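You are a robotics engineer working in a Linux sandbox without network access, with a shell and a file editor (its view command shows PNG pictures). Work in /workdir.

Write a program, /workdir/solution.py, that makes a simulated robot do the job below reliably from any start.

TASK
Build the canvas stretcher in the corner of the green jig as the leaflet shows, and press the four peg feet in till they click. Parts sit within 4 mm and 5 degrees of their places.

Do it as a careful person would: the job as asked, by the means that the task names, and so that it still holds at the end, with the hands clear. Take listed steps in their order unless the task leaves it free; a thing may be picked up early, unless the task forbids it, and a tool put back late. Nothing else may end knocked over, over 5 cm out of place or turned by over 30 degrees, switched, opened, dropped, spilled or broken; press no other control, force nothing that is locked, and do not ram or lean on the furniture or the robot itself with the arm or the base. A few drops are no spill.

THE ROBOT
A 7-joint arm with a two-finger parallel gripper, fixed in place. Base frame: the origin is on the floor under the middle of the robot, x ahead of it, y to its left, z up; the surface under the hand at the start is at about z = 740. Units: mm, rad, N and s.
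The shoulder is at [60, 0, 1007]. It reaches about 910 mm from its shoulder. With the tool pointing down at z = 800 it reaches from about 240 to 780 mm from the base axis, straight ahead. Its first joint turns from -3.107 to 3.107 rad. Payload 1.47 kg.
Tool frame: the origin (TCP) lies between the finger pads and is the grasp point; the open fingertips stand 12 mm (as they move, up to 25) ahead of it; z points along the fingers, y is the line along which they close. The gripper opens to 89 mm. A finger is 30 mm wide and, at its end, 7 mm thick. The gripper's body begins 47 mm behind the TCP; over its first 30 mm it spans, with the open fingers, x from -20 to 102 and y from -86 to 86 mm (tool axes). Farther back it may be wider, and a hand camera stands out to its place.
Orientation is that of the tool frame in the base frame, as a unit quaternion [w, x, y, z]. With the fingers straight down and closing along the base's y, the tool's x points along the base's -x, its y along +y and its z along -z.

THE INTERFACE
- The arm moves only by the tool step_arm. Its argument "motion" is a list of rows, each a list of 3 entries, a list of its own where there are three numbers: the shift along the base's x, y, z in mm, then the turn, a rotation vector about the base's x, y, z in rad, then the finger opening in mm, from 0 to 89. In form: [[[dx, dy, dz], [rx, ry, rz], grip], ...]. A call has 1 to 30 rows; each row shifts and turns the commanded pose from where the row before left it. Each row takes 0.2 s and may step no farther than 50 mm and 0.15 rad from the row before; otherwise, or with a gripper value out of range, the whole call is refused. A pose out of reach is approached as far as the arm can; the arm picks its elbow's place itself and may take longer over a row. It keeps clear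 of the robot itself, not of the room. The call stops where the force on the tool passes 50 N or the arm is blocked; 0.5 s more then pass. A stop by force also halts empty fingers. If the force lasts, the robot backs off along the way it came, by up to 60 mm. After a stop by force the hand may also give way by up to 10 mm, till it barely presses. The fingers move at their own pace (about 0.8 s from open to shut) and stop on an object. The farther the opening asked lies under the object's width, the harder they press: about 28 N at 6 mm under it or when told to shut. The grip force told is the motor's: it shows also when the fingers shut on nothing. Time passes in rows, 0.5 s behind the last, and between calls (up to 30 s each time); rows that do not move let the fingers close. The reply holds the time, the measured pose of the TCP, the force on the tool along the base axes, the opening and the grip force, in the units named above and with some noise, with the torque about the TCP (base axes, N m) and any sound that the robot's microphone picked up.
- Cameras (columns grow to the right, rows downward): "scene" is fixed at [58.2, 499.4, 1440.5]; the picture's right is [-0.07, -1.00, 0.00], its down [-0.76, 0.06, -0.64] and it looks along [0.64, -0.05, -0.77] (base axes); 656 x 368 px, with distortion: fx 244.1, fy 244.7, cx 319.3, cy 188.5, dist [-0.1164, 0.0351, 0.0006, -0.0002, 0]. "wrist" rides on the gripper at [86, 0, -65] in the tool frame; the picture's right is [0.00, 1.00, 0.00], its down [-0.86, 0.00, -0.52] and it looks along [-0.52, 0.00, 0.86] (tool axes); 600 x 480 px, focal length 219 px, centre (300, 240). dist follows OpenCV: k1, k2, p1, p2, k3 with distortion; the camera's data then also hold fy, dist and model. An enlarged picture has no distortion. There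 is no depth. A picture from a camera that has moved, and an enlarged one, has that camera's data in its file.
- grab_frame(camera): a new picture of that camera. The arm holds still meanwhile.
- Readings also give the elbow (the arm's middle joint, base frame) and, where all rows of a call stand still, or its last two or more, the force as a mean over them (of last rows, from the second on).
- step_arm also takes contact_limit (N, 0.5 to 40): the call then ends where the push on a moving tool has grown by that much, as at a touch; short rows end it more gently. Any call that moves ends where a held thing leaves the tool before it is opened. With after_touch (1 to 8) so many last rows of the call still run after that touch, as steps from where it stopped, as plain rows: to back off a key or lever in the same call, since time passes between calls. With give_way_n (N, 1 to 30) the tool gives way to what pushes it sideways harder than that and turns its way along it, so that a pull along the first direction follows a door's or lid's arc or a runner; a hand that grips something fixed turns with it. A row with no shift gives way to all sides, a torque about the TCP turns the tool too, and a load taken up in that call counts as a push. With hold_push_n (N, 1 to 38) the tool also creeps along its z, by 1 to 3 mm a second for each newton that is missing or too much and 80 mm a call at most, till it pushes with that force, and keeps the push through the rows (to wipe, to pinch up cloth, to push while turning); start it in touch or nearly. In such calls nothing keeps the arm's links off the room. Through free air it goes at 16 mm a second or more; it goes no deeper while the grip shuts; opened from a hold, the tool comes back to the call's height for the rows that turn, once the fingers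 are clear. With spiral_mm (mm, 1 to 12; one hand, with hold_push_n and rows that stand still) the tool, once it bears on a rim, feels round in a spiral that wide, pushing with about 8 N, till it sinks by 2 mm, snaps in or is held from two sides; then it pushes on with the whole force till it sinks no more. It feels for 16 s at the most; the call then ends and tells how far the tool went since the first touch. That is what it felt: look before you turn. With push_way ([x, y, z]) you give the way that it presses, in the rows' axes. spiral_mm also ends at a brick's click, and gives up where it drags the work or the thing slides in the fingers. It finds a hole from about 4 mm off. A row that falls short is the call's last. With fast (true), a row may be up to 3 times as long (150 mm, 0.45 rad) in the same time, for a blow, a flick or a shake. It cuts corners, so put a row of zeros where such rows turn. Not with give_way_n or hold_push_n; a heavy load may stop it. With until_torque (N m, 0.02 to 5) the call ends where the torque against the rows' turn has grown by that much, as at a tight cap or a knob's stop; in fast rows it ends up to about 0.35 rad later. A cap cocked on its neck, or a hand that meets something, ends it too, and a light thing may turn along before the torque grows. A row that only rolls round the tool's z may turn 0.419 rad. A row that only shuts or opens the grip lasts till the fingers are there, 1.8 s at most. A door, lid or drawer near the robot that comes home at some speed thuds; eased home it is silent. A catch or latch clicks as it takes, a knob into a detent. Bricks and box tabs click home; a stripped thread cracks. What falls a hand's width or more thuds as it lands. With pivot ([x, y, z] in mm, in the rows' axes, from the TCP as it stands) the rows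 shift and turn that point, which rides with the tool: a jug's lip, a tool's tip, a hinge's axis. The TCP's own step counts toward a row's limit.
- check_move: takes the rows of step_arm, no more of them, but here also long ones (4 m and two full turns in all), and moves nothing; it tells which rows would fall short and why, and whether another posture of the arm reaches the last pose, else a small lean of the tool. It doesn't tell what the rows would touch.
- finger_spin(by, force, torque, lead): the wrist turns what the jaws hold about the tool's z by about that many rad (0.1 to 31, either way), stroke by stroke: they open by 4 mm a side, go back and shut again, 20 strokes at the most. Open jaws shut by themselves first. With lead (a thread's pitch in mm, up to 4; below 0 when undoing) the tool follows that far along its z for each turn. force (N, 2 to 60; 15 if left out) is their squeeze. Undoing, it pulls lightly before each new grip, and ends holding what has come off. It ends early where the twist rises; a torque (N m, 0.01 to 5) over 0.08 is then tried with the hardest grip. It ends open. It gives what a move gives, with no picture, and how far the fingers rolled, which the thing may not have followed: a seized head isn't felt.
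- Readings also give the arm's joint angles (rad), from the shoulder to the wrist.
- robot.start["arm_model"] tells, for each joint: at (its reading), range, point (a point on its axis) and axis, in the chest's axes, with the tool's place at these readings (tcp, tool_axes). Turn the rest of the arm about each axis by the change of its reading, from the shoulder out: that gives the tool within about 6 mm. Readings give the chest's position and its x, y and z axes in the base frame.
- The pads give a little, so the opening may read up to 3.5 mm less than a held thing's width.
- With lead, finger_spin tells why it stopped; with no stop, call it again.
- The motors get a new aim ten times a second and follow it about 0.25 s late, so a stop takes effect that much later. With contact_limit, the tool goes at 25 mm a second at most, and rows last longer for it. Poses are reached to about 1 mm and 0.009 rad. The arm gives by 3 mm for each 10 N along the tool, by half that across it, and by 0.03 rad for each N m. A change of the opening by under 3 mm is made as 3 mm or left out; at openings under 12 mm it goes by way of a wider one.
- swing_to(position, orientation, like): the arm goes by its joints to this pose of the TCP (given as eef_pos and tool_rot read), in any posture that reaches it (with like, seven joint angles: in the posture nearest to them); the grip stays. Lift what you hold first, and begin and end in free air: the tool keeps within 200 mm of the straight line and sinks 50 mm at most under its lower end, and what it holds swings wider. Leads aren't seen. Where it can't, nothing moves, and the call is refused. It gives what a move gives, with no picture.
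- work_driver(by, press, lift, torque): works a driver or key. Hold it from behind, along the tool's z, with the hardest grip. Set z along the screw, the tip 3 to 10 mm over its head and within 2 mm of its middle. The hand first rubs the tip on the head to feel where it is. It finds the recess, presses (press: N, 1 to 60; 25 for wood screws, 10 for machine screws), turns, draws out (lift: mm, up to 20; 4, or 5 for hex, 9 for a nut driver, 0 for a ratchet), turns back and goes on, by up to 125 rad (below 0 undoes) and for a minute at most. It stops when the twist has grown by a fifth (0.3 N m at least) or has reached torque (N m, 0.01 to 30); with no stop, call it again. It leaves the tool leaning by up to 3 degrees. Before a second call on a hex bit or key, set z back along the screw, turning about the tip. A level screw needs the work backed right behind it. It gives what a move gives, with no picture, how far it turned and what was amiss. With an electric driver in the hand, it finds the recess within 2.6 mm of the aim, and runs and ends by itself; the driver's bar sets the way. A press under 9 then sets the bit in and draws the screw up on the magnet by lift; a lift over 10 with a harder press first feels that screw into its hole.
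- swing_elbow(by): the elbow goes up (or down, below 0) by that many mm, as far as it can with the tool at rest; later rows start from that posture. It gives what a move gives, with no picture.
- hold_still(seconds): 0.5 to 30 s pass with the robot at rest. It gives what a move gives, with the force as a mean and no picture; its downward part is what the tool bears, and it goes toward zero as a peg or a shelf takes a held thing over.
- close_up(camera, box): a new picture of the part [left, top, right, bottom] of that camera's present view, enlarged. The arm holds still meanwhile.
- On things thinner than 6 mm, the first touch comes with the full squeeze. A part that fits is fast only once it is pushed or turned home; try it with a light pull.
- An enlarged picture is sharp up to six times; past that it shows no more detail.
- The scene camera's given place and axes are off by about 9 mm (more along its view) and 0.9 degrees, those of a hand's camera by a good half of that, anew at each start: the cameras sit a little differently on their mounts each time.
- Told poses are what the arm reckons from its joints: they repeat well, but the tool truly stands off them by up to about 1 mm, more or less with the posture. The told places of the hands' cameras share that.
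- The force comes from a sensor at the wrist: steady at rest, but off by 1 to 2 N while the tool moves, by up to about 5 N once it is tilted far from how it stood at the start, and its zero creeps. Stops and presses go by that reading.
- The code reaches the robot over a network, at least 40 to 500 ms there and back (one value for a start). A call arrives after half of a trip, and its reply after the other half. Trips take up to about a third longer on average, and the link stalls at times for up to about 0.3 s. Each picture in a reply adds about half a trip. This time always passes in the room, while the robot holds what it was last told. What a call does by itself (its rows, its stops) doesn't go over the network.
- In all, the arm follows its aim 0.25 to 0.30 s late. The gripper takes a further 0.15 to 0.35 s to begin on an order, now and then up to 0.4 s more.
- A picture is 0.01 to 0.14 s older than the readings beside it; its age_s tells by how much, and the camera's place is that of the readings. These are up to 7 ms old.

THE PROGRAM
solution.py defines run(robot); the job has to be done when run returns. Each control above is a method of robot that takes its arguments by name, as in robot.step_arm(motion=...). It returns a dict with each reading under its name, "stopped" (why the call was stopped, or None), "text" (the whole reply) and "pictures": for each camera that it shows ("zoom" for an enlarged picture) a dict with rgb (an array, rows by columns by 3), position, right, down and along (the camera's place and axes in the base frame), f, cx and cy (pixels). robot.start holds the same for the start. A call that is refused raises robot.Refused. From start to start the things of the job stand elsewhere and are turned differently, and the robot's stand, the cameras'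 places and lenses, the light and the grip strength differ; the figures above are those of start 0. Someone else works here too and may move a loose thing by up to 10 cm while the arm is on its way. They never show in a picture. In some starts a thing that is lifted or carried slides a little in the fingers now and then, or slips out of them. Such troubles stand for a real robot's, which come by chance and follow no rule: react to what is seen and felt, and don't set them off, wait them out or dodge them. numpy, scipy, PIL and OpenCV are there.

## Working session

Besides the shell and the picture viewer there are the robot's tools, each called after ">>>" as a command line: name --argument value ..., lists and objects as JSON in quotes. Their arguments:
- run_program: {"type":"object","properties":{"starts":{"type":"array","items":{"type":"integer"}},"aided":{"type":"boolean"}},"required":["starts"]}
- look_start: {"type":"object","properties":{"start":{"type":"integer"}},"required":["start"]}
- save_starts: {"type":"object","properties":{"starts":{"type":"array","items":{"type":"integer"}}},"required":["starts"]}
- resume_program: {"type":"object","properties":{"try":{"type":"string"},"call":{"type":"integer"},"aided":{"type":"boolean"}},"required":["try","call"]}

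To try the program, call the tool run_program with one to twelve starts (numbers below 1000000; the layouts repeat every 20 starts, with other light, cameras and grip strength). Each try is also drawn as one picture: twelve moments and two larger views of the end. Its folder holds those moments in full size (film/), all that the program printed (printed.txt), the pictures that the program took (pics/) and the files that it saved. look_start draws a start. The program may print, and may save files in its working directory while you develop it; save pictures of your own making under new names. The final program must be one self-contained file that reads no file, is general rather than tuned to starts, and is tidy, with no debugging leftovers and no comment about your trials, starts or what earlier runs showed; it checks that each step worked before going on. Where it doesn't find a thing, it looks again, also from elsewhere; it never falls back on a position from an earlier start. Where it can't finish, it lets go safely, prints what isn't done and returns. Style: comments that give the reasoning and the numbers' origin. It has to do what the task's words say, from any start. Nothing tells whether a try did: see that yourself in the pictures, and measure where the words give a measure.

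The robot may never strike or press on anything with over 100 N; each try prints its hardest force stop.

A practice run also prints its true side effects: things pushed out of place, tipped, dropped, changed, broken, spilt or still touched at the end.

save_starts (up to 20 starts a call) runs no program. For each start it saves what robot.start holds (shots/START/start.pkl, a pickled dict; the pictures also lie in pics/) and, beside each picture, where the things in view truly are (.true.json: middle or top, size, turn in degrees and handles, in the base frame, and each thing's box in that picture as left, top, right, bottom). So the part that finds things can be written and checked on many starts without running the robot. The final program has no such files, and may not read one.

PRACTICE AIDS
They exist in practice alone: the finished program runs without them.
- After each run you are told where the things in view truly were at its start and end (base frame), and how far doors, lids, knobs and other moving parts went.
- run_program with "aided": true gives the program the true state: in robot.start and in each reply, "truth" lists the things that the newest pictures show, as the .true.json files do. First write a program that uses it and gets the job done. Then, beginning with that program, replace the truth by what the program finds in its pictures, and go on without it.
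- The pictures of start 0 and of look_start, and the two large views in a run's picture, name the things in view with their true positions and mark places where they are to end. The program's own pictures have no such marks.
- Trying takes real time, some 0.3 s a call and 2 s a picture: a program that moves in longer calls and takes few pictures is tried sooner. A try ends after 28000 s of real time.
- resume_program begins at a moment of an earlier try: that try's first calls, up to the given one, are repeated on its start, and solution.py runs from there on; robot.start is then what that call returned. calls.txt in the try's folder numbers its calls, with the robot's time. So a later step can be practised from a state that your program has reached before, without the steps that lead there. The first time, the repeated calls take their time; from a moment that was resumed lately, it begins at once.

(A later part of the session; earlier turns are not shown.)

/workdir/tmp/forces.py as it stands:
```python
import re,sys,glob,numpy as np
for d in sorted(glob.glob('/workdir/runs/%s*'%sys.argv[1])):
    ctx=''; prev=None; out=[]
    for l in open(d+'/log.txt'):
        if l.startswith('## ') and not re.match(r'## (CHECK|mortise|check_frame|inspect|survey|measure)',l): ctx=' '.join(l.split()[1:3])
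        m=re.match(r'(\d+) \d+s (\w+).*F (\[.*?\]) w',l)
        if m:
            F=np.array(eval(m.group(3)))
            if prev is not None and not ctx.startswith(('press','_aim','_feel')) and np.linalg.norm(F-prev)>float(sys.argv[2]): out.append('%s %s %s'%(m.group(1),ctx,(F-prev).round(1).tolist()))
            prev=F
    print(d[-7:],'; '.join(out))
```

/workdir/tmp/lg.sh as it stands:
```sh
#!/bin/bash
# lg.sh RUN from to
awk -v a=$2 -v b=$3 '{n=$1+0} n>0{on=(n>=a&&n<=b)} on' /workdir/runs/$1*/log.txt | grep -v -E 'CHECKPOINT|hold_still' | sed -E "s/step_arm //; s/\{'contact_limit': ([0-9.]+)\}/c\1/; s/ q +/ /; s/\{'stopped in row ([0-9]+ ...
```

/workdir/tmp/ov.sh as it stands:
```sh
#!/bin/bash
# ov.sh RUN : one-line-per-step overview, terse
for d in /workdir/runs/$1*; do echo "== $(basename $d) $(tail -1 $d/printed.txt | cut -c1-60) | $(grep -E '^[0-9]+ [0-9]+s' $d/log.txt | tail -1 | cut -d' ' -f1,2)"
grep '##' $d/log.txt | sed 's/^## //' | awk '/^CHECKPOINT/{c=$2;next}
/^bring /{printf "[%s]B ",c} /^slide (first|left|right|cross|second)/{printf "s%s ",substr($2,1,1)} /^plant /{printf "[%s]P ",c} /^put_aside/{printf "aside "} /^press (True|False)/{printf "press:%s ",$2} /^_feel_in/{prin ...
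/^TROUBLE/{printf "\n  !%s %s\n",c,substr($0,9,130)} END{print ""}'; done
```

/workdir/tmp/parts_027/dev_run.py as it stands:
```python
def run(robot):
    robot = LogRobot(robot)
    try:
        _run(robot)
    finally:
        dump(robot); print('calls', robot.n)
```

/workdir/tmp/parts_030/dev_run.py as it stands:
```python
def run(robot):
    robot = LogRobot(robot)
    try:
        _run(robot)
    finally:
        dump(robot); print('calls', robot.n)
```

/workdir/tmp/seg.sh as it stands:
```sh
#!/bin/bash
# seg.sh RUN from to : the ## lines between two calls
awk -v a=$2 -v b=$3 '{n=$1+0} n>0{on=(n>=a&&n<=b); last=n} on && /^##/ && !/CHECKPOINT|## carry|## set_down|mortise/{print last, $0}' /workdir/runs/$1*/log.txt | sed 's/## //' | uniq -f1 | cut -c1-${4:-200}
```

```bash
cd /workdir && tmp/lg.sh 031_start38 536 575 190; cat parts/5_bench.py
```

```text
537 n1 d[0. 0. 0.5] g0 -> [245.1, 448.0, 845.6] F [-1.4, -0.1, 0.3] w 17.2 [1.480,0.848,0.105,1.435,-0.812,1.852,2.583] 
538 close_up 'box': [244, 267, 351, 353]}
## TROUBLE in _aim_peg the peg has slid in the fingers
539 n1 d[0. 0. 0.] g0 -> [245.1, 448.0, 845.6] F [-1.5, -0.3, 0.1] w 17.2 [1.480,0.848,0.105,1.435,-0.812,1.852,2.583] 
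## carry 
541 n30 d[56.8 -5.5 63.5] w2.44 g0 -> [301.4, 442.7, 909.5] F [-0.4, 0.1, 0.2] w 17.2 [1.569,0.002,-0.541,2.337,0.442,0.494,-0.895] 
542 n25 d[ 21.6 -21.3 -14. ] w2.44 g0 -> [323.8, 421.1, 895.9] F [-0.8, 0.6, -0.2] w 17.2 [1.494,-0.010,-0.475,2.416,-0.239,0.368,-2.697] 
## set_down 
543 n1 d[0. 0. 0.] g0 -> [323.4, 421.3, 895.5] F [-0.7, 0.5, -0.1] w 17.2 [1.494,-0.010,-0.475,2.416,-0.241,0.370,-2.693] 
544 n26 d[ 0. 0. -101.5] g0 c4.0 -> [323.4, 421.0, 794.9] F [-0.4, 0.3, 0.1] w 17.2 [1.358,0.269,-0.335,2.463,-0.120,0.051,-2.752] 
545 n13 d[ 0. 0. -10.] g0 c3.0 -> [323.0, 421.0, 789.0] F [-0.5, 0.3, 0.8] w 17.2 [1.347,0.286,-0.325,2.463,-0.119,0.035,-2.751] r11 TOUCH
546 n1 d[0. 0. 0.] g31 -> [323.0, 421.0, 789.0] F [-0.4, 0.4, 0.2] w 31.2 [1.347,0.286,-0.325,2.463,-0.119,0.035,-2.751] 
547 n3 d[ 0. 0. 45.] g31 -> [323.1, 421.1, 833.8] F [-0.5, 0.4, 0.1] w 31.2 [1.384,0.150,-0.368,2.457,-0.185,0.171,-2.716] 
548 n3 d[ 0. 0. 45.] g31 -> [323.2, 420.4, 878.7] F [-0.8, 0.0, 0.2] w 31.2 [1.382,0.028,-0.367,2.433,-0.232,0.316,-2.697] 
549 n1 d[0. 0. 0.] g89 -> [323.2, 421.5, 879.0] F [-0.3, 0.2, 0.1] w 88.8 [1.384,0.031,-0.367,2.429,-0.230,0.316,-2.697] 
550 swing_to -> [588.2, 298.9, 979.3] F [-0.5, 0.2, 0.0] w 88.8 [0.737,0.576,-0.028,1.279,-0.529,1.461,1.941] 
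551 close_up 'box': [86, 0, 553, 373]}
552 swing_to -> [603.8, 30.7, 979.7] F [-0.5, 0.1, 0.3] w 88.8 [-0.180,0.134,0.054,1.943,0.637,1.002,-1.627] 
553 close_up 'box': [41, 0, 531, 391]}
554 swing_to -> [398.1, 303.5, 988.9] F [-0.6, 0.2, 0.3] w 88.8 [0.714,-0.298,0.017,2.405,0.005,0.684,-0.002] 
555 close_up 'box': [18, 13, 438, 349]}
557 n5 d[-141. 84.5 0.4] g89 -> [257.0, 387.8, 989.7] F [-0.7, 0.2, 0.1] w 88.8 [0.799,-0.372,0.335,2.438,-0.026,0.733,0.419] 
558 close_up 'box': [150, 0, 560, 327]}
560 n5 d[-59.6 180.2 11.5] w0.18 g89 -> [198.6, 567.9, 1001.7] F [-0.6, 0.3, 0.4] w 88.8 [0.906,0.293,0.536,1.653,-0.286,1.110,0.782] 
561 close_up 'box': [1, 2, 413, 332]}
563 n5 d[-177.2 44.5 -21.7] w0.44 g89 -> [21.6, 612.2, 979.8] F [-0.4, 0.0, 0.0] w 88.8 [1.381,0.396,0.513,1.637,-0.815,1.143,1.660] 
564 close_up 'box': [91, 8, 552, 377]}
## survey peg f[-53.0, 1.2, 10.0]/89 peg f[433.1, -49.7, -13.2]/-109 
565 swing_to -> [354.3, 355.7, 985.6] F [-0.5, 0.5, 0.1] w 88.8 [0.834,-0.162,0.044,2.213,0.009,0.916,-0.007] 
566 close_up 'box': [141, 19, 470, 283]}
## check_frame *-0.6,-0.6,-0.3,-0.5 | *0.1,0.4,0.0,0.0 | *0.5,0.8,-0.2,-0.2 | *-0.2,1.0,0.1,0.1 | *0.4,0.3,-0.7,0.4 jig [385.4 398.7] -45.01 
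## plant near left peg
569 n4 d[ -3.5 -25.6 -129.8] g89 -> [349.1, 331.2, 856.0] F [-0.4, 0.2, 0.2] w 88.8 [0.808,-0.026,0.044,2.482,0.012,0.511,-0.040] 
570 close_up 'box': [113, 70, 270, 196]}
572 n4 d[-97.2 100.8 0. ] g89 -> [252.8, 431.5, 856.2] F [-0.4, 0.2, -0.1] w 88.8 [0.956,0.077,0.206,2.354,-0.124,0.546,0.380] 
573 close_up 'box': [332, 100, 481, 219]}
## inspect peg f[-52.9, 1.4, 9.2]/89 
## pick_up peg f[-52.9, 1.4, 9.2]/89 w19/33 cost 0.4 hold [-6. 0. 21.] lean 24
574 n1 d[0. 0. 0.] g33 -> [253.1, 430.7, 855.8] F [0.0, 0.0, 0.0] w 32.8 [0.955,0.073,0.206,2.358,-0.122,0.546,0.377] 
575 swing_to -> [344.2, 431.7, 849.6] F [-0.3, 0.0, 0.1] w 32.8 [0.257,0.211,0.695,2.354,-0.728,0.279,-2.337] 


# ---------------------------------------------------------------------------------------------
# The bench: what is where, and how to get about over it
# ---------------------------------------------------------------------------------------------

class Bench:
    """Keeps the places of all things, moves the arm clear of them and takes pictures of them."""

    def __init__(self, robot):
        self.robot, self.arm = robot, Arm(robot)
        self.mount, self.gains = np.zeros(6), np.ones(3)
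        self.table = TABLE_GUESS
        self.jig = None
        self.boards = self.rack = self.leaflet = self.cloths = joined([])
        self.loose, self.built = [], []         # parts still to be fitted, and parts on the jig
        self.held = None                        # the part in the fingers and its pose in the tool frame
        self.surveys = 0

    # ----- room to move

    def floors(self):
        """The boxes of what parts lie on: fingertips have to come close to these."""
        table = boxes(level([0, 0, self.table]), [(-2000, 2000, -2000, 2000, -200, 0)])
        return joined([table, self.boards] + ([boxes(self.jig, [JIG_PLATE])] if self.jig else []))

    def things(self, but=None):
        """The boxes of all else that is hard."""
        parts = [part.boxes() for part in self.loose + self.built if part is not but]
        return joined([self.rack, self.leaflet, *parts] + ([boxes(self.jig, JIG_FENCES)] if self.jig else []))

    def obstacles(self, but=None):
        return joined([self.floors(), self.things(but), self.cloths])

    def load_boxes(self, pose):
        """The hand, and what it holds, at a pose."""
        hand = hand_boxes(pose, self.arm.width)
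        return joined([hand, self.held[0].boxes(pose @ self.held[1])]) if self.held else hand

    def posture_for(self, pose, obstacles=None):
        """The easiest posture for a pose in which the arm keeps 15 mm off everything, or None."""
        obstacles = self.obstacles() if obstacles is None else obstacles
        return next((angles for angles in self.arm.postures(pose) if gap(self.arm.link_boxes(angles), obstacles) > 15), None)

    # ----- getting about with an empty hand

    def travel(self, goal, posture=None):
        """Takes the hand to a pose in free air: straight if it is near, else up, over and down."""
        arm, obstacles = self.arm, self.obstacles()
        posture = self.posture_for(goal, obstacles) if posture is None else posture
        if posture is None:
            raise NoWay("a pose is out of the arm's reach")
        line = arm.line(goal)
        if (np.abs(posture - arm.angles).max() < 0.9
                and all(gap(self.load_boxes(pose), obstacles) > 12 for pose in line[:-1]) and arm.can_follow(line)):
            arm.follow(line)
            return
        for height in self.table + np.array([110, 150, 200, 260, 330]):
            (start, first), (end, last) = self._raised(arm.aim, arm.angles, height), self._raised(goal, posture, height)
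            if first is not None and last is not None and self._swing_is_clear(first, last, obstacles):
                if length(start.p - arm.aim.p) > 2:
                    arm.move(start)
                arm.swing(end, last)
                if length(goal.p - end.p) > 2:
                    arm.move(goal)
                return
        # With a joint near its stop the hand cannot rise straight, but the shoulder alone can lift it.
        lifted = arm.angles - 0.25 * np.eye(7)[1]
        higher = arm.forward(lifted)[0]
        if not (arm.aim.p[2] + 30 < higher.p[2] < self.table + 400 and self._swing_is_clear(arm.angles, lifted, obstacles)):
            raise NoWay("no clear way for the arm")
        arm.swing(higher, lifted)
        self.travel(goal, posture)

    def _raised(self, pose, posture, height):
        """A pose raised to a height, and its posture; a stretched arm draws in as it rises."""
        if pose.p[2] >= height:
            return pose, posture
        for share in (0.0, 0.4):
            raised = pose.at_height(height).moved(-share * (height - pose.p[2]) * self.arm.outward(pose.p))
            angles = self.arm.solve(raised, posture)
            if np.isfinite(self.arm.strain(angles)) and np.abs(angles - posture).max() < 1.5:
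                return raised, angles
        return None, None

    def _swing_is_clear(self, first, last, obstacles):
        for angles in np.linspace(first, last, 4 + int(np.abs(last - first).max() / 0.15)):
            moving = joined([self.load_boxes(self.arm.forward(angles)[0]), self.arm.link_boxes(angles)])
            if gap(moving, obstacles) < 20:
                return False
        return True

    # ----- pictures

    def _shot(self, picture):
        hand = boxes(self.arm.pose, fingertip_spans(self.arm.width) + link_spans(self.arm.width) + HAND_BODY[:1])
        return Shot(picture, self.mount, hand, self.gains)

    def _pixels(self, pose, points):
        local = (pose @ CAMERA @ nudged(Pose([0, 0, 0]), ANY_WAY, self.mount)).local(points)
        return FOCAL_LENGTH * local[:, :2] / np.maximum(local[:, 2:], 1.0) + PICTURE_SIZE / 2

    def shoot(self, points=None):
        """A picture from the wrist camera, enlarged to just hold the given points."""
        if points is not None:
            pixels = self._pixels(self.arm.pose, points)
            low, high = pixels.min(0).clip(0, PICTURE_SIZE), pixels.max(0).clip(0, PICTURE_SIZE)
            size = PICTURE_SIZE * max(((high - low + 12) / PICTURE_SIZE).max(), 1 / 6)     # sharp up to six times
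            if size[0] < 0.9 * PICTURE_SIZE[0]:
                corner = ((low + high - size) / 2).clip(0, PICTURE_SIZE - size)
                box = [int(value) for value in (*corner, *(corner + size))]
                return self._shot(self.robot.close_up(camera="wrist", box=box)["pictures"]["zoom"])
        return self._shot(self.robot.grab_frame(camera="wrist")["pictures"]["wrist"])

    def go_to_view(self, eye, points, headings=None):
        """Puts the camera at the eye, or as near as it gets, with the points clear of the fingers."""
        arm, obstacles = self.arm, self.obstacles()
        inward = -arm.outward(eye)
        if headings is None:
            headings = [heading_of(arm.aim), *(bearing(inward) + np.arange(-120, 121, 30) * DEG)]
        for shift in (0 * inward, 40 * inward, -40 * inward, 80 * inward + 30 * Z, 140 * inward + 30 * Z):
            options = []
            for heading, lean in itertools.product(headings, np.array([0, -10, -20, -32, 15]) * DEG):
                R = aimed(heading, lean)
                pose = Pose(eye + shift - R @ CAMERA.p, R)
                pixels = self._pixels(pose, points)
                # The fingers come into the picture below its row 275.
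                lost = np.maximum([12, 12] - pixels, pixels - [588, 268]).clip(0).sum(1).mean()
                options.append((lost / 4 + length(turn_between(arm.aim.R, R)), pose))
            for _, pose in sorted(options, key=lambda option: option[0])[:16]:
                posture = self.posture_for(pose, obstacles) if gap(self.load_boxes(pose), obstacles) > 20 else None
                if posture is not None and arm.strain(posture) < 0.9:
                    try:
                        return self.travel(pose, posture)
                    except NoWay:
                        continue
        raise NoWay("no place to look from")

    def look(self, eye, points, headings=None):
        self.go_to_view(eye, points, headings)
        return self.shoot(points)

    # ----- the jig and the camera

    def find_jig(self, pictures):
        """Finds the jig roughly: in the pictures at hand, and then from above."""
        arm, top = self.arm, self.table + PLATE
        patch = spot_jig(pictures, top)
        # Without a sight of it, the camera is taken round at about half the arm's reach.
        round_about = itertools.cycle(arm.shoulder + 380 * rot(angle * DEG * Z) @ X for angle in (0, 50, -50))
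        for _ in range(7):
            below = np.r_[(patch[0].p if patch else next(round_about))[:2], top]
            self.go_to_view(below + 310 * Z, below + 150 * np.array([X, -X, Y, -Y]), [bearing(-arm.outward(below))])
            shot = self.shoot()
            patch = spot_jig([shot], top)
            if patch and length(patch[0].p - below) < 70 and patch[1].min() > 120:
                return orient_jig(shot, patch[0]), shot
        raise Trouble("the green jig is nowhere to be seen")

    def set_up(self):
        """Finds the jig, feels its height, and learns from it how the wrist camera sits and sees."""
        arm, pictures = self.arm, self.robot.start["pictures"]
        self.jig, first_shot = self.find_jig([Shot(pictures["scene"]), self._shot(pictures["wrist"])])
        # Till the leaflet is seen, all the room behind the jig counts as taken by it.
        self.leaflet = leaflet_boxes(self.jig @ Pose([0, JIG_PLATE[3] + 10, -PLATE]), 700)
        above = Pose(self.jig([0, 0, tip(OPEN) + 70]), aimed(bearing(-self.jig.y)))
        self.travel(above)
        arm.grip(40)
        arm.move(above.at_height(self.jig.p[2] + tip(40) + 15), step=20)
        if not arm.shift(-30 * Z, step=1.5, touch=2.5):
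            raise Trouble("the jig's plate was not felt")
        self.jig = self.jig.at_height(arm.pose.p[2] - tip(arm.width))
        self.table = self.jig.p[2] - PLATE
        arm.shift(70 * Z)
        arm.grip(OPEN)
        self._calibrate([first_shot])

    def _calibrate(self, shots):
        """High views tell the camera's turn, and low ones tell its shift from a tilt."""
        outline = corners(boxes(self.jig, [JIG_PLATE]))
        for height in (290, 320):
            for side in (-1, 1):
                for place, way in (((120 * side, 50), -self.jig.y), ((-70 * side, -10), side * self.jig.x - 0.15 * self.jig.y)):
                    shots.append(self.look(self.jig([*place, height]), outline, [bearing(way)]))
            self.mount, jig, error = calibrate(shots, self.jig, np.zeros(6), (24, 16, 10, 6, 3, 1.5))
            if error < 0.7:
                break
        else:
            raise Trouble("the pictures of the jig do not agree")
        for side in (1, -1):
            corner = jig([(side * x, y, 0) for x in (40, 155) for y in (-145, -10)])
            for way in (side * jig.x - 0.15 * jig.y, -jig.y)[::side]:
                shots.append(self.look(jig([70 * side, -50, 135]), corner, [bearing(way)]))
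        self.mount, self.jig, _ = calibrate(shots, jig, self.mount, (4, 2, 1.2))
        self.gains = colour_gains(shots, self.jig)
        self.go_to_view(self.jig([0, 20, 330]), self.jig([(x, y, -PLATE) for x in (-320, 320) for y in (150, 280)]))
        leaflet = find_leaflet(self.shoot(), self.jig.at_height(self.table))
        self.leaflet = self.leaflet if leaflet is None else leaflet

    def _move_jig(self, jig):
        """What is built on the jig goes with it."""
        for part in self.built:
            part.pose = jig @ self.jig.inverse() @ part.pose
        self.jig = jig

    def measure_work(self):
        """Measures the jig and the bars on it from above. Returns the bars that are not to be seen there."""
        lost = [part for part in self.built if isinstance(part, Bar)]
        for eye in ((0, 20, 305), (40, -40, 290)):
            shot = self._look_at_jig(self.jig(eye))
            for bar in list(lost):
                mark, fitted = fit_built_bar(shot, bar, self.things(but=bar))
                if mark > 0.65:
                    bar.pose = fitted.pose
                    lost.remove(bar)
            if not lost:
                break
        return lost

    def _look_at_jig(self, eye):
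        """Measures the jig, and returns the picture with its camera placed by the jig.

        So the arm's own errors drop out of where the bars lie on it.
        """
        cover = joined(part.boxes() for part in self.loose + self.built)
        for attempt in range(2):
            shot = self.look(eye, corners(boxes(self.jig, [JIG_PLATE])))
            for reaches in ((6, 3, 1.2), (24, 12, 6, 3, 1.2)):
                seen, shares = fit_edges([shot], JIG_EDGES, self.jig, lambda _: cover, reaches=reaches)
                if sum(share > 0.7 for share in shares.values()) >= 4 and abs(seen.p[2] - self.jig.p[2]) < 5:
                    self._move_jig(level([*seen.p[:2], self.jig.p[2]], bearing(seen.x)))
                    shot.place(self.jig @ seen.inverse() @ shot.camera)
                    return shot
            if not attempt:
                self._move_jig(self.find_jig([shot])[0])
        raise Trouble("the jig's edges are not to be made out")

    # ----- the loose parts

    def survey(self):
        """Looks over the table on both sides of the jig and on it, each time from other places."""
        sway = (0, 50, -50)[self.surveys % 3]
        self.surveys += 1
        table, views = self.jig.at_height(self.table), {}
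        for side in (1, 0, -1):
            eyes = [(side * 250, 60 - sway), (side * (400 + abs(sway)), sway - 70)] if side else [(80, sway), (-80, sway - 40)]
            area = self.jig([(side * 350 + x, y, 0) for x in (-220, 220) for y in (-210, 210)])
            views[side] = [self.look(self.jig([x, y, 320]), area) for x, y in eyes]
        beside = {1: (155, 660, -270, 280), -1: (-660, -155, -270, 280)}
        self.boards = joined(find_slab(views[side], table, span, BOARD, is_blue) for side, span in beside.items())
        self.rack = joined(find_slab(views[side], table, span, RACK, is_brown) for side, span in beside.items())
        self.cloths = joined(find_cloths(views[side], table, span) for side, span in beside.items())
        self.loose = []
        fixed = joined([boxes(self.jig, [JIG_PLATE]), self.things()])
        # A plane half way up a board serves for bars on the table and on the boards alike.
        zones = [(views[1], table.moved(BOARD / 2 * Z), (60, 660, -280, 280)), (views[0], self.jig, (-280, 280, -270, 270)),
                 (views[-1], table.moved(BOARD / 2 * Z), (-660, -60, -280, 280))]
        self._take([peg for shots, frame, span in zones for peg in find_pegs(shots, frame, span)], fixed)
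        for on_edge, raised in ((False, 0), (False, THICK), (True, 0)):
            kinds = [kind for kind in (LONG, SHORT, BRACE) if self.missing(kind.name)]
            if kinds:
                self._take([bar for shots, frame, span in zones
                            for bar in find_bars(shots, frame.moved(raised * Z), span, kinds, fixed, on_edge)], fixed)

    def missing(self, name):
        return PART_COUNTS[name] - sum(part.name == name for part in self.loose + self.built)

    def _take(self, found, fixed):
        """Takes the best fits as loose parts, as far as they are missing and get in nothing's way."""
        for mark, part in sorted(found, key=lambda entry: -entry[0]):
            taken = joined([fixed] + [other.boxes() for other in self.loose])
            if (mark > 0.55 and self.missing(part.name) and 2 < part.pose.p[2] - self.table < 70
                    and gap(part.boxes(), taken) > -5):
                part.take_pose(part.pose)
                self.loose.append(part)

    def inspect(self, part):
        """Measures a loose part from two sides. Raises Trouble if it is not where it was."""
        outline = corners(part.boxes())
        outline = outline + 14 * unit(outline - part.pose.p)
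        across = unit(np.cross(Z, part.pose.x)) if abs(part.pose.x[2]) < 0.9 else self.jig.x
        across = across * np.sign(across @ (self.arm.aim.p - part.pose.p))
        aside, above = (125, 205) if isinstance(part, Bar) else (70, 165)
        shots = [self.look(part.pose.p + side * aside * across + above * Z, outline) for side in (1, -1)]
        others = self.things(but=part)
        mark, fitted = fit_loose_bar(shots, part, others) if isinstance(part, Bar) else fit_loose_peg(shots, part)
        if mark < 0.6:
            raise Trouble(f"the {part.name} is not where it was")
        part.take_pose(fitted.pose)
        if part.name == LONG.name and not part.on_edge:
            self._find_mortise(part, shots)

    def _find_mortise(self, bar, shots):
        """Turns a long bar's frame so that its y points out of its mortise.

        From above one sees only the slot's floor, which may look like the bar's side; a lower view goes deeper in.
        """
        others, middle = self.things(but=bar), bar.pose([(x, y, 0) for x in (-40, 40) for y in (-25, 25)])
        evidence = sum(mortise_evidence(shot, bar, others) for shot in shots)
        for side in (1, -1)[::int(np.copysign(1, evidence))]:
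            if abs(evidence) < 0.17:
                with suppress(NoWay):
                    evidence += mortise_evidence(self.look(bar.pose([0, 150 * side, 125]), middle), bar, others)
        if abs(evidence) < 0.07:
            raise Trouble("the long bar's mortise is not to be made out")
        bar.pose = bar.pose @ level([0, 0, 0], np.pi * (evidence < 0))
```

```bash
cd /workdir && rm -rf tmp/parts_031 && cp -r parts tmp/parts_031 && ./build.sh parts/dev_log.py parts/dev_run.py
```

```text
(no output)
```

>>> run_program --starts '[42,43,44,45,46,47]'

```text
start 42: the program ran to its end; ended at 972 s after 648 calls; force stops 0; side effects: none; picture: runs/032_start42/film.png
truly, at the start (base frame, mm): long bar middle [21.0, 659.0, 749.0], turned -119.0 degrees; long bar middle [222.0, 564.0, 755.0], turned -132.0 degrees; cross brace middle [123.0, 529.0, 755.0], turned -128.0 degrees; short bar middle [547.0, 244.0, 755.0], turned -135.0 degrees; short bar middle [588.0, 192.0, 755.0], turned -135.0 degrees; peg foot middle [640.0, 106.0, 754.0], turned -62.0 degrees; peg foot middle [490.0, 85.0, 749.0], turned -55.0 degrees; peg foot middle [751.0, 275.0, 749.0], turned -68.0 degrees; peg foot middle [695.0, 129.0, 749.0], turned -33.0 degrees; short bar board middle [590.0, 194.0, 749.0], turned -45.0 degrees
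truly, at the end (base frame, mm): long bar middle [336.0, 356.0, 769.0], turned 135.0 degrees; long bar middle [456.0, 477.0, 769.0], turned -45.0 degrees; cross brace middle [396.0, 417.0, 769.0], turned -135.0 degrees; short bar middle [318.0, 495.0, 769.0], turned -135.0 degrees; short bar middle [474.0, 339.0, 769.0], turned -135.0 degrees; peg foot middle [258.0, 434.0, 785.0], turned 128.0 degrees; peg foot middle [378.0, 554.0, 785.0], turned 167.0 degrees; peg foot middle [534.0, 399.0, 785.0], turned -93.0 degrees; peg foot middle [414.0, 279.0, 785.0], turned 173.0 degrees; corner jig middle [385.0, 400.0, 754.0], turned -45.0 degrees; short bar board middle [590.0, 195.0, 749.0], turned -45.0 degrees; stretcher leaflet middle [569.0, 656.0, 873.0], turned -29.0 degrees; long bar board middle [172.0, 604.0, 743.0], turned -42.0 degrees
The stretcher is built and its four pegs have clicked in.
calls 648

start 43: the program ran to its end; ended at 1063 s after 645 calls; force stops 0; side effects: none; picture: runs/032_start43/film.png
truly, at the start (base frame, mm): long bar middle [27.0, 686.0, 755.0], turned -136.0 degrees; long bar middle [119.0, 597.0, 755.0], turned -136.0 degrees; cross brace middle [57.0, 626.0, 755.0], turned -136.0 degrees; short bar middle [419.0, 284.0, 755.0], turned 40.0 degrees; short bar middle [482.0, 228.0, 755.0], turned -135.0 degrees; peg foot middle [520.0, 71.0, 749.0], turned 78.0 degrees; peg foot middle [332.0, 172.0, 749.0], turned 139.0 degrees; peg foot middle [660.0, 229.0, 749.0], turned 164.0 degrees; peg foot middle [639.0, 184.0, 749.0], turned 153.0 degrees; corner jig middle [279.0, 435.0, 754.0], turned -45.0 degrees
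truly, at the end (base frame, mm): long bar middle [230.0, 392.0, 769.0], turned 135.0 degrees; long bar middle [350.0, 512.0, 769.0], turned -45.0 degrees; cross brace middle [290.0, 452.0, 769.0], turned 45.0 degrees; short bar middle [212.0, 530.0, 769.0], turned 45.0 degrees; short bar middle [368.0, 374.0, 769.0], turned -135.0 degrees; peg foot middle [428.0, 434.0, 785.0], turned -44.0 degrees; peg foot middle [273.0, 590.0, 785.0], turned 165.0 degrees; peg foot middle [153.0, 470.0, 785.0], turned -92.0 degrees; peg foot middle [308.0, 314.0, 785.0], turned 68.0 degrees; corner jig middle [279.0, 435.0, 754.0], turned -45.0 degrees; stretcher leaflet middle [563.0, 574.0, 873.0], turned -53.0 degrees; short bar board middle [484.0, 230.0, 749.0], turned -45.0 degrees; long bar board middle [72.0, 640.0, 743.0], turned -46.0 degrees
Looking again: the peg foot is not where it was.
The stretcher is built and its four pegs have clicked in.
calls 642

start 44: the program ran to its end; ended at 928 s after 646 calls; force stops 0; side effects: none; picture: runs/032_start44/film.png
truly, at the start (base frame, mm): long bar middle [128.0, 550.0, 755.0], turned -139.0 degrees; long bar middle [215.0, 456.0, 755.0], turned -139.0 degrees; cross brace middle [155.0, 488.0, 755.0], turned -139.0 degrees; short bar middle [547.0, 173.0, 755.0], turned -135.0 degrees; short bar middle [588.0, 122.0, 755.0], turned -135.0 degrees; peg foot middle [606.0, -35.0, 749.0], turned -65.0 degrees; peg foot middle [457.0, 19.0, 749.0], turned 92.0 degrees; peg foot middle [675.0, 64.0, 754.0], turned -75.0 degrees; peg foot middle [618.0, 107.0, 755.0], turned 139.0 degrees; corner jig middle [385.0, 329.0, 754.0], turned -45.0 degrees; long bar board middle [170.0, 502.0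, 743.0], turned -49.0 degrees; stretcher leaflet middle [548.0, 613.0, 873.0], turned -43.0 degrees
truly, at the end (base frame, mm): long bar middle [337.0, 285.0, 769.0], turned 135.0 degrees; long bar middle [456.0, 406.0, 769.0], turned -45.0 degrees; cross brace middle [397.0, 346.0, 769.0], turned 45.0 degrees; short bar middle [319.0, 424.0, 769.0], turned -135.0 degrees; short bar middle [475.0, 268.0, 769.0], turned 45.0 degrees; peg foot middle [415.0, 207.0, 785.0], turned 172.0 degrees; peg foot middle [379.0, 483.0, 785.0], turned 134.0 degrees; peg foot middle [259.0, 363.0, 785.0], turned 127.0 degrees; peg foot middle [534.0, 328.0, 785.0], turned 15.0 degrees; corner jig middle [385.0, 329.0, 754.0], turned -45.0 degrees; long bar board middle [170.0, 502.0, 743.0], turned -49.0 degrees; short bar board middle [590.0, 124.0, 749.0], turned -45.0 degrees; stretcher leaflet middle [548.0, 613.0, 873.0], turned -43.0 degrees
truly, parts that move: brown carton back bottom flap turns from 90 (shut) to 0 (open) degrees: 0 at the start, 0 to 0 on the way, 0 at the end; brown carton left bottom flap turns from 90 (shut) to 0 (open) degrees: 0 at the start, 0 to 0 on the way, 0 at the end
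Looking again: the peg foot is not where it was.
The stretcher is built and its four pegs have clicked in.
calls 646

start 45: the program ran to its end; ended at 903 s after 555 calls; force stops 0; side effects: none; picture: runs/032_start45/film.png
truly, at the start (base frame, mm): long bar middle [406.0, 316.0, 755.0], turned 178.0 degrees; long bar middle [459.0, 189.0, 755.0], turned -176.0 degrees; cross brace middle [431.0, 251.0, 755.0], turned -176.0 degrees; short bar middle [459.0, -264.0, 755.0], turned -180.0 degrees; short bar middle [289.0, -327.0, 749.0], turned 96.0 degrees; peg foot middle [397.0, -454.0, 749.0], turned 105.0 degrees; peg foot middle [394.0, -312.0, 755.0], turned -1.0 degrees; peg foot middle [609.0, -294.0, 749.0], turned 142.0 degrees; peg foot middle [594.0, -399.0, 749.0], turned -87.0 degrees; long bar board middle [451.0, 252.0, 743.0], turned -86.0 degrees; corner jig middle [455.0, -40.0, 754.0], turned -90.0 degrees; yellow towel middle [635.0, 486.0, 762.0], its own corners [[579.0, 531.0, 741.0], [541.0, 446.0, 768.0], [567.0, 419.0, 741.0], [774.0, 424.0, 743.0]], 28% lying open
truly, at the end (base frame, mm): long bar middle [390.0, -36.0, 769.0], turned 90.0 degrees; long bar middle [559.0, -36.0, 769.0], turned -90.0 degrees; cross brace middle [475.0, -35.0, 769.0], turned -180.0 degrees; short bar middle [475.0, 75.0, 769.0], turned 180.0 degrees; short bar middle [475.0, -146.0, 769.0], turned -180.0 degrees; peg foot middle [390.0, -146.0, 785.0], turned -160.0 degrees; peg foot middle [559.0, 74.0, 785.0], turned 84.0 degrees; peg foot middle [559.0, -146.0, 785.0], turned -82.0 degrees; peg foot middle [390.0, 74.0, 785.0], turned 110.0 degrees; corner jig middle [455.0, -40.0, 754.0], turned -90.0 degrees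; stretcher leaflet middle [719.0, -4.0, 873.0], turned -88.0 degrees; long bar board middle [451.0, 252.0, 743.0], turned -86.0 degrees; short bar board middle [455.0, -330.0, 749.0], turned -90.0 degrees
Looking again: no short bar is to be seen.
The stretcher is built and its four pegs have clicked in.
calls 555

start 46: the program ran to its end; ended at 1176 s after 676 calls; force stops 0; side effects: none; picture: runs/032_start46/film.png
truly, at the start (base frame, mm): long bar middle [163.0, 598.0, 755.0], turned -136.0 degrees; long bar middle [295.0, 522.0, 755.0], turned -141.0 degrees; cross brace middle [193.0, 538.0, 755.0], turned -136.0 degrees; short bar middle [582.0, 209.0, 755.0], turned -135.0 degrees; short bar middle [593.0, 150.0, 755.0], turned -135.0 degrees; peg foot middle [694.0, 34.0, 749.0], turned -88.0 degrees; peg foot middle [599.0, -11.0, 749.0], turned -90.0 degrees; peg foot middle [764.0, 253.0, 749.0], turned -77.0 degrees; peg foot middle [723.0, 120.0, 754.0], turned -25.0 degrees; short bar board middle [626.0, 159.0, 749.0], turned -45.0 degrees; corner jig middle [421.0, 364.0, 754.0], turned -45.0 degrees
truly, at the end (base frame, mm): long bar middle [372.0, 321.0, 769.0], turned 135.0 degrees; long bar middle [492.0, 441.0, 769.0], turned -45.0 degrees; cross brace middle [432.0, 381.0, 769.0], turned 45.0 degrees; short bar middle [354.0, 459.0, 769.0], turned 45.0 degrees; short bar middle [510.0, 303.0, 769.0], turned -135.0 degrees; peg foot middle [294.0, 399.0, 785.0], turned 134.0 degrees; peg foot middle [450.0, 243.0, 785.0], turned 79.0 degrees; peg foot middle [415.0, 518.0, 785.0], turned 152.0 degrees; peg foot middle [570.0, 363.0, 785.0], turned -167.0 degrees; corner jig middle [421.0, 364.0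, 754.0], turned -45.0 degrees; stretcher leaflet middle [633.0, 585.0, 873.0], turned -41.0 degrees; short bar board middle [626.0, 159.0, 749.0], turned -45.0 degrees; long bar board middle [207.0, 551.0, 743.0], turned -46.0 degrees
truly, parts that move: brown carton back bottom flap turns from 90 (shut) to 0 (open) degrees: 0 at the start, 0 to 0 on the way, 0 at the end; brown carton back wall turns from 90 (shut) to 0 (open) degrees: 178 at the start, 178 to 178 on the way, 178 at the end; brown carton left bottom flap turns from 90 (shut) to 0 (open) degrees: 0 at the start, 0 to 0 on the way, 0 at the end
Looking again: stopped in row 7: the held thing left the tool; the commanded pose is now the measured one.
Looking again: stopped in row 6: the held thing left the tool; the commanded pose is now the measured one.
The stretcher is built and its four pegs have clicked in.
calls 676

start 47: the program ran to its end; ended at 1005 s after 680 calls; force stops 0; side effects: none; picture: runs/032_start47/film.png
truly, at the start (base frame, mm): long bar middle [447.0, 273.0, 755.0], turned -176.0 degrees; long bar middle [461.0, 146.0, 755.0], turned -176.0 degrees; cross brace middle [388.0, 206.0, 755.0], turned 4.0 degrees; short bar middle [459.0, -314.0, 755.0], turned 180.0 degrees; short bar middle [452.0, -380.0, 755.0], turned 180.0 degrees; peg foot middle [304.0, -443.0, 749.0], turned -17.0 degrees; peg foot middle [327.0, -319.0, 751.0], turned 168.0 degrees; peg foot middle [618.0, -391.0, 749.0], turned -56.0 degrees; peg foot middle [427.0, -517.0, 749.0], turned 49.0 degrees; short bar board middle [455.0, -380.0, 749.0], turned -90.0 degrees; corner jig middle [455.0, -90.0, 754.0], turned -90.0 degrees
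truly, at the end (base frame, mm): long bar middle [390.0, -86.0, 769.0], turned 90.0 degrees; long bar middle [560.0, -86.0, 769.0], turned -90.0 degrees; cross brace middle [475.0, -86.0, 769.0], turned 0.0 degrees; short bar middle [475.0, 24.0, 769.0], turned -180.0 degrees; short bar middle [475.0, -196.0, 769.0], turned 0.0 degrees; peg foot middle [390.0, 24.0, 785.0], turned 117.0 degrees; peg foot middle [560.0, 24.0, 785.0], turned 71.0 degrees; peg foot middle [560.0, -196.0, 785.0], turned -79.0 degrees; peg foot middle [390.0, -196.0, 785.0], turned 28.0 degrees; corner jig middle [455.0, -90.0, 754.0], turned -90.0 degrees; stretcher leaflet middle [758.0, -98.0, 873.0], turned -90.0 degrees; long bar board middle [452.0, 209.0, 743.0], turned -86.0 degrees; short bar board middle [455.0, -380.0, 749.0], turned -90.0 degrees
Looking again: the peg foot is not where it was.
The stretcher is built and its four pegs have clicked in.
calls 680
```

```bash
cd /workdir && tmp/ov.sh 032 | cut -c1-220; python3 tmp/forces.py 032 3.5 | cut -c1-200 | head -50
```

```text
== 032_start42 calls 648 | 648 972s
[55]B sf [99]B sl sl sf sl [188]B sr sr sf sf sl sr [306]B sc sc [364]B ss ss [425]P in:True press:True [474]P aside [498]P in:True press:True [548]P in:True press:True [599]P in:True press:True 
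== 032_start43 calls 642 | 642 1062s
[55]B sf [100]B sl sl [157]B sr sr sr [228]B sc sc sc sc [317]B ss ss [378]P in:True press:True [431]P in:True press:True sr [495]P 
  !495 in pick_up the peg foot is not where it was
[531]P in:True press:True [580]P in:True press:True 
== 032_start44 calls 646 | 646 928s
[54]B sf [98]B sl sl [155]B sr sr sr sr sr [257]B sc sc [316]B ss [360]P in:True press:True [411]P aside [435]P 
  !435 in pick_up the peg foot is not where it was
[468]P aside [493]P in:True press:True [539]P in:True press:True [584]P in:True press:True sl 
== 032_start45 calls 555 | 555 902s
[56]B sf [100]B sl sl sl [173]B 
  !173 in bring no short bar is to be seen
[194]B sr sr [252]B sc sc [309]B ss [352]P in:True press:True [397]P in:True press:True [444]P aside [469]P in:True press:True [510]P in:True press:True 
== 032_start46 calls 676 | 676 1176s
[53]B sf [97]B sl sl [156]B sr sr sr [229]B sc sc [288]B ss [331]P aside [355]P in:True press:True [411]P aside [436]P 
  !436 in carry stopped in row 7: the held thing left the tool; the commanded pose is now the measured one
[477]P in:True press:True [538]P 
  !538 in carry stopped in row 6: the held thing left the tool; the commanded pose is now the measured one
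[576]P in:True press:True [627]P in:True press:True 
== 032_start47 calls 680 | 680 1005s
[54]B sf [98]B sl sl sl sl sl sl sl [233]B sr sr sr sr [321]B sc sc [379]B ss [423]P in:True press:True sr [487]P aside [512]P in:True press:True [556]P in:True press:True [600]P 
  !600 in pick_up the peg foot is not where it was
[633]P in:True press:True 
start42 58 bring first [-4.2, 1.7, 1.2]; 444 carry [-4.3, 1.6, 2.8]; 517 carry [5.8, -0.7, -0.7]; 557 pick_up peg [3.8, -0.8, -0.7]; 567 carry [-5.8, 3.5, 4.0]; 618 carry [6.7, -1.3, -1.2]
start43 
start44 
start45 
start46 
start47 
```

```bash
cd /workdir && tmp/seg.sh 032_start42 55 310 170 | grep -v CHECKPOINT | head -50; tmp/lg.sh 032_start42 563 570 190; tmp/lg.sh 032_start42 554 560 190
```

```text
55 bring first long bar
59 inspect long [-231.6, 0.8, -5.6]/93 
59 pick_up long [-231.6, 0.8, -5.6]/93 w34/58 cost 0.3 hold [16.  0. 20.] lean 0
69 measure_held_bar [-16.2   0.   18.8] [ 1. -0.  0.]
70 measure_held_bar [-15.8  -0.   18.3] [ 1.    -0.     0.005] 
78 check_frame 4.9,4.9,-22.5,-22.5  jig [384.6 399.4] -44.96 
79 slide first long bar
98 check_frame *-0.8,-0.8,-0.3,-0.5  jig [384.6 399.2] -44.92 
98 slide bias -0.73 -0.16 
99 bring left short bar
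104 inspect short[224.1, 3.6, -5.0]/90 
104 pick_up short[224.1, 3.6, -5.0]/90 w34/58 cost 0.0 hold [ 0.  0. 20.] lean 0
113 measure_held_bar [ 0.5  0.  19.3] [ 1. -0.  0.]
114 measure_held_bar [ 0.5 -0.  20.1] [ 1.    -0.     0.007] 
122 check_frame *-0.7,-0.7,-0.3,-0.4 | 5.0,6.0,-44.0,-44.0  jig [384.6 399.2] -44.95 
123 slide left short bar
137 check_frame *-0.7,-0.7,-0.3,-0.4 | 2.1,2.8,-44.1,-44.1  jig [384.3 399.1] -44.91 
137 slide bias -0.22 -0.33 
138 slide left short bar
154 check_frame -0.4,-0.4,-0.6,-3.9 | 0.2,-3.7,-13.2,-13.2  jig [385.7 399.9] -44.96 
154 slide bias -0.52 0.18 
155 slide first long bar
169 check_frame *-0.1,-0.1,-0.3,-0.5 | -0.2,-1.6,-16.6,-16.6  jig [384.4 399.3] -44.94 
169 slide bias -0.75 -0.29 
170 slide left short bar
187 check_frame *0.1,0.1,-0.3,-0.4 | *-0.8,-0.0,-0.2,-0.1  jig [384.4 399. ] -44.92 
187 slide bias -0.27 -0.09 
188 bring right short bar
192 inspect short[290.3, -2.6, -4.5]/90 
192 pick_up short[290.3, -2.6, -4.5]/90 w34/58 cost 0.0 hold [ 0.  0. 20.] lean 0
201 measure_held_bar [-0.   0.  19.8] [ 1. -0.  0.]
202 measure_held_bar [ 0.3 -0.  20.7] [ 1.    -0.     0.009] 
210 check_frame *0.1,0.1,-0.3,-0.4 | *-0.8,-0.1,-0.2,-0.2 | -0.3,0.2,-44.2,-44.2  jig [384.  399.1] -44.87 
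211 slide right short bar
225 check_frame *0.1,0.1,-0.3,-0.4 | *-0.8,-0.1,-0.1,-0.1 | 2.2,2.3,-44.4,-44.4  jig [384.4 399.8] -44.86 
225 slide bias -0.10 -0.01 
226 slide right short bar
242 check_frame -0.4,-0.4,-3.0,-0.6 | -0.4,2.3,-0.1,-0.1 | 0.2,2.3,-26.1,-26.1  jig [384.5 399.2] -44.88 
242 slide bias -0.51 -0.05 
243 slide first long bar
257 check_frame -0.2,-0.2,-1.1,-0.6 | -0.3,-0.1,-2.3,-2.3 | -0.1,0.6,-28.2,-28.2  jig [384.5 399.2] -44.92 
257 slide bias -1.03 0.25 
258 slide first long bar
272 check_frame *-0.4,-0.4,-0.3,-0.5 | -0.1,-0.7,-2.5,-2.5 | 0.0,0.2,-29.0,-29.0  jig [384.5 399. ] -44.90 
272 slide bias -0.83 0.19 
273 slide left short bar
287 check_frame *-0.2,-0.2,-0.3,-0.4 | *-0.5,-0.0,-0.1,-0.1 | 0.0,0.3,-28.8,-28.8  jig [384.7 399.3] -44.92 
287 slide bias -0.35 -0.07 
288 slide right short bar
305 check_frame *-0.3,-0.3,-0.5,-0.4 | *-0.4,0.2,-0.2,-0.2 | *-0.2,-0.3,0.2,0.2  jig [384.3 399.1] -44.92 
563 n1 d[0. 0. 0.] g27 -> [645.8, 91.8, 773.4] F [4.4, -0.6, -1.3] w 27.1 [-0.066,0.904,0.000,1.332,0.637,1.312,0.819] 
564 n12 d[ 0. 0. -7.] g27 c2.5 -> [646.3, 91.6, 769.0] F [4.3, -0.8, -0.6] w 27.1 [-0.066,0.915,0.000,1.326,0.637,1.311,0.815] r10 TOUCH
565 n1 d[0. 0. 0.] g0 -> [646.3, 91.5, 769.1] F [3.9, -0.9, -0.8] w 18.8 [-0.066,0.915,0.000,1.326,0.637,1.311,0.817] 
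## carry 
567 n30 d[-372.5 330.2 57.3] w1.76 g0 -> [274.0, 422.0, 827.9] F [-1.9, 2.6, 3.2] w 18.8 [1.414,0.709,0.054,1.644,-0.745,1.620,2.576] 
568 n2 d[-30.8 25.8 -2.9] w0.15 g0 -> [242.7, 447.7, 823.9] F [-2.4, 2.1, 3.2] w 18.8 [1.527,0.881,0.040,1.438,-0.773,1.799,2.580] 
569 n2 d[ 0. 0. 23.] g0 -> [242.7, 447.3, 847.5] F [-2.4, 2.3, 3.3] w 18.8 [1.529,0.831,0.040,1.454,-0.775,1.822,2.555] 
570 close_up 'box': [244, 255, 350, 340]}
## _aim_peg in hand [ 3.8 0.5 19.4] [-0.92 0.01 0.39] hole off [ 0.5 -0.3 0. ] 
554 close_up 'box': [193, 194, 300, 280]}
## inspect peg f[391.9, -29.3, -8.0]/157 
## pick_up peg f[391.9, -29.3, -8.0]/157 w19/41 cost 0.0 hold [-6. 0. 21.] lean 39
555 n1 d[0. 0. 0.] g41 -> [660.1, 70.1, 836.7] F [0.5, 0.0, -0.2] w 41.2 [0.180,0.511,-0.106,1.773,0.250,0.747,-0.972] 
556 n1 d[ 0. 0. 12.9] g41 -> [659.6, 70.3, 849.8] F [0.5, 0.2, -0.5] w 41.2 [0.180,0.490,-0.110,1.766,0.241,0.775,-0.963] 
557 swing_to -> [646.2, 90.2, 850.4] F [4.3, -0.6, -1.2] w 41.2 [-0.066,0.777,-0.014,1.328,0.621,1.419,0.897] 
558 n1 d[ -0. 0.2 -35.6] g41 -> [647.4, 90.1, 815.3] F [4.1, -1.0, -1.6] w 41.2 [-0.065,0.833,-0.010,1.333,0.627,1.367,0.864] 
559 close_up 'box': [249, 174, 349, 254]}
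560 n4 d[ 0.2 1.4 -10. ] w0.01 g41 -> [646.9, 92.1, 804.1] F [4.1, -0.8, -1.3] w 41.2 [-0.061,0.850,-0.007,1.335,0.630,1.351,0.857] 
```

```bash
cd /workdir && tmp/seg.sh 032_start47 98 325 170 | grep -v CHECKPOINT | head -50; tmp/seg.sh 032_start45 0 200 220 | grep -E "survey|TROUBLE"
```

```text
98 bring left short bar
103 inspect short[224.0, 4.6, -5.0]/90 
103 pick_up short[224.0, 4.6, -5.0]/90 w34/58 cost 0.0 hold [ 0.  0. 20.] lean 0
112 measure_held_bar [ 0.2  0.  19.8] [ 1. -0.  0.]
113 measure_held_bar [ 0.8  0.  20. ] [ 1.    -0.     0.002] 
121 check_frame *0.4,0.4,-0.3,-0.4 | 5.6,5.5,-44.6,-44.6  jig [454.4 -90. ] -90.12 
122 slide left short bar
136 check_frame *0.4,0.4,-0.4,-0.3 | 1.8,1.9,-44.5,-44.5  jig [454.3 -89.9] -90.08 
136 slide bias 0.28 -0.17 
137 slide left short bar
151 check_frame *0.4,0.4,-0.3,-0.4 | 0.8,-0.8,-44.1,-44.1  jig [454.1 -90. ] -90.07 
151 slide bias 0.14 0.00 
152 slide left short bar
168 check_frame *0.6,0.6,-0.3,-0.4 | 0.0,0.7,-24.7,-24.7  jig [454.3 -90.1] -90.09 
168 slide bias -0.11 0.06 
169 slide left short bar
183 check_frame *0.6,0.6,-0.4,-0.4 | 0.1,0.1,-22.8,-22.8  jig [454.3 -90.1] -90.08 
183 slide bias 0.17 -0.03 
184 slide left short bar
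199 check_frame *0.8,0.8,-0.3,-0.8 | -0.0,-1.1,-17.4,-17.4  jig [454.2 -90. ] -90.08 
199 slide bias -0.01 0.67 
200 slide left short bar
217 check_frame *0.8,0.8,-0.3,-0.4 | -1.6,0.8,-0.2,-0.1  jig [454.3 -90. ] -90.09 
217 slide bias 0.20 -0.07 
218 slide left short bar
232 check_frame *0.8,0.8,-0.3,-0.4 | *-0.1,0.2,0.1,0.1  jig [454.3 -89.9] -90.10 
232 slide bias 0.10 -0.06 
233 bring right short bar
238 inspect short[290.0, -2.2, -5.1]/90 
238 pick_up short[290.0, -2.2, -5.1]/90 w34/58 cost 0.0 hold [ 0.  0. 20.] lean 0
248 measure_held_bar [ 0.2  0.  19. ] [-1.  0.  0.]
249 measure_held_bar [-1.1  0.  19.3] [-1. -0. -0.] 
257 check_frame *0.8,0.8,-0.3,-0.4 | *-0.1,0.2,0.1,0.1 | -0.4,-0.3,-44.2,-44.2  jig [454.3 -89.8] -90.10 
258 slide right short bar
272 check_frame *0.8,0.8,-0.3,-0.4 | *-0.1,0.2,0.0,0.0 | 0.3,1.5,-44.1,-44.1  jig [454.5 -89.9] -90.06 
272 slide bias 0.51 -0.38 
273 slide right short bar
290 check_frame *0.8,0.8,-0.3,-0.4 | *-0.2,0.2,0.0,0.0 | 1.2,0.0,-0.0,0.0  jig [454.2 -90. ] -90.08 
290 slide bias 0.21 0.01 
291 slide right short bar
305 check_frame *0.8,0.8,-0.3,-0.4 | *-0.2,0.2,-0.1,-0.1 | 1.0,-0.0,0.1,0.1  jig [454.3 -89.9] -90.09 
305 slide bias 0.39 0.16 
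306 slide right short bar
320 check_frame *0.8,0.8,-0.3,-0.3 | *-0.1,0.3,-0.2,-0.2 | *0.3,0.6,0.2,0.2  jig [454.2 -90.1] -90.11 
320 slide bias 0.08 0.35 
321 bring cross brace
53 survey peg f[253.2, 151.3, -13.1]/51 peg f[364.9, 140.0, -11.2]/-177 peg f[272.4, -55.3, -3.6]/-91 peg f[409.2, -59.3, -10.7]/14 short[224.6, 4.0, -4.1]/90 long [-230.2, 4.4, -7.1]/94 long [-355.4, -48.8, -4.2]/88 cro
173 TROUBLE in bring no short bar is to be seen
191 survey peg f[270.3, -55.2, -5.0]/-94 peg f[363.9, 139.5, -10.6]/-175 peg f[408.5, -59.6, -9.9]/13 peg f[251.2, 149.3, -10.3]/53 short[286.9, -166.5, -12.3]/6 long [-355.6, -49.0, -4.0]/88 cross[-291.2, -24.0, -3.7]/9
```

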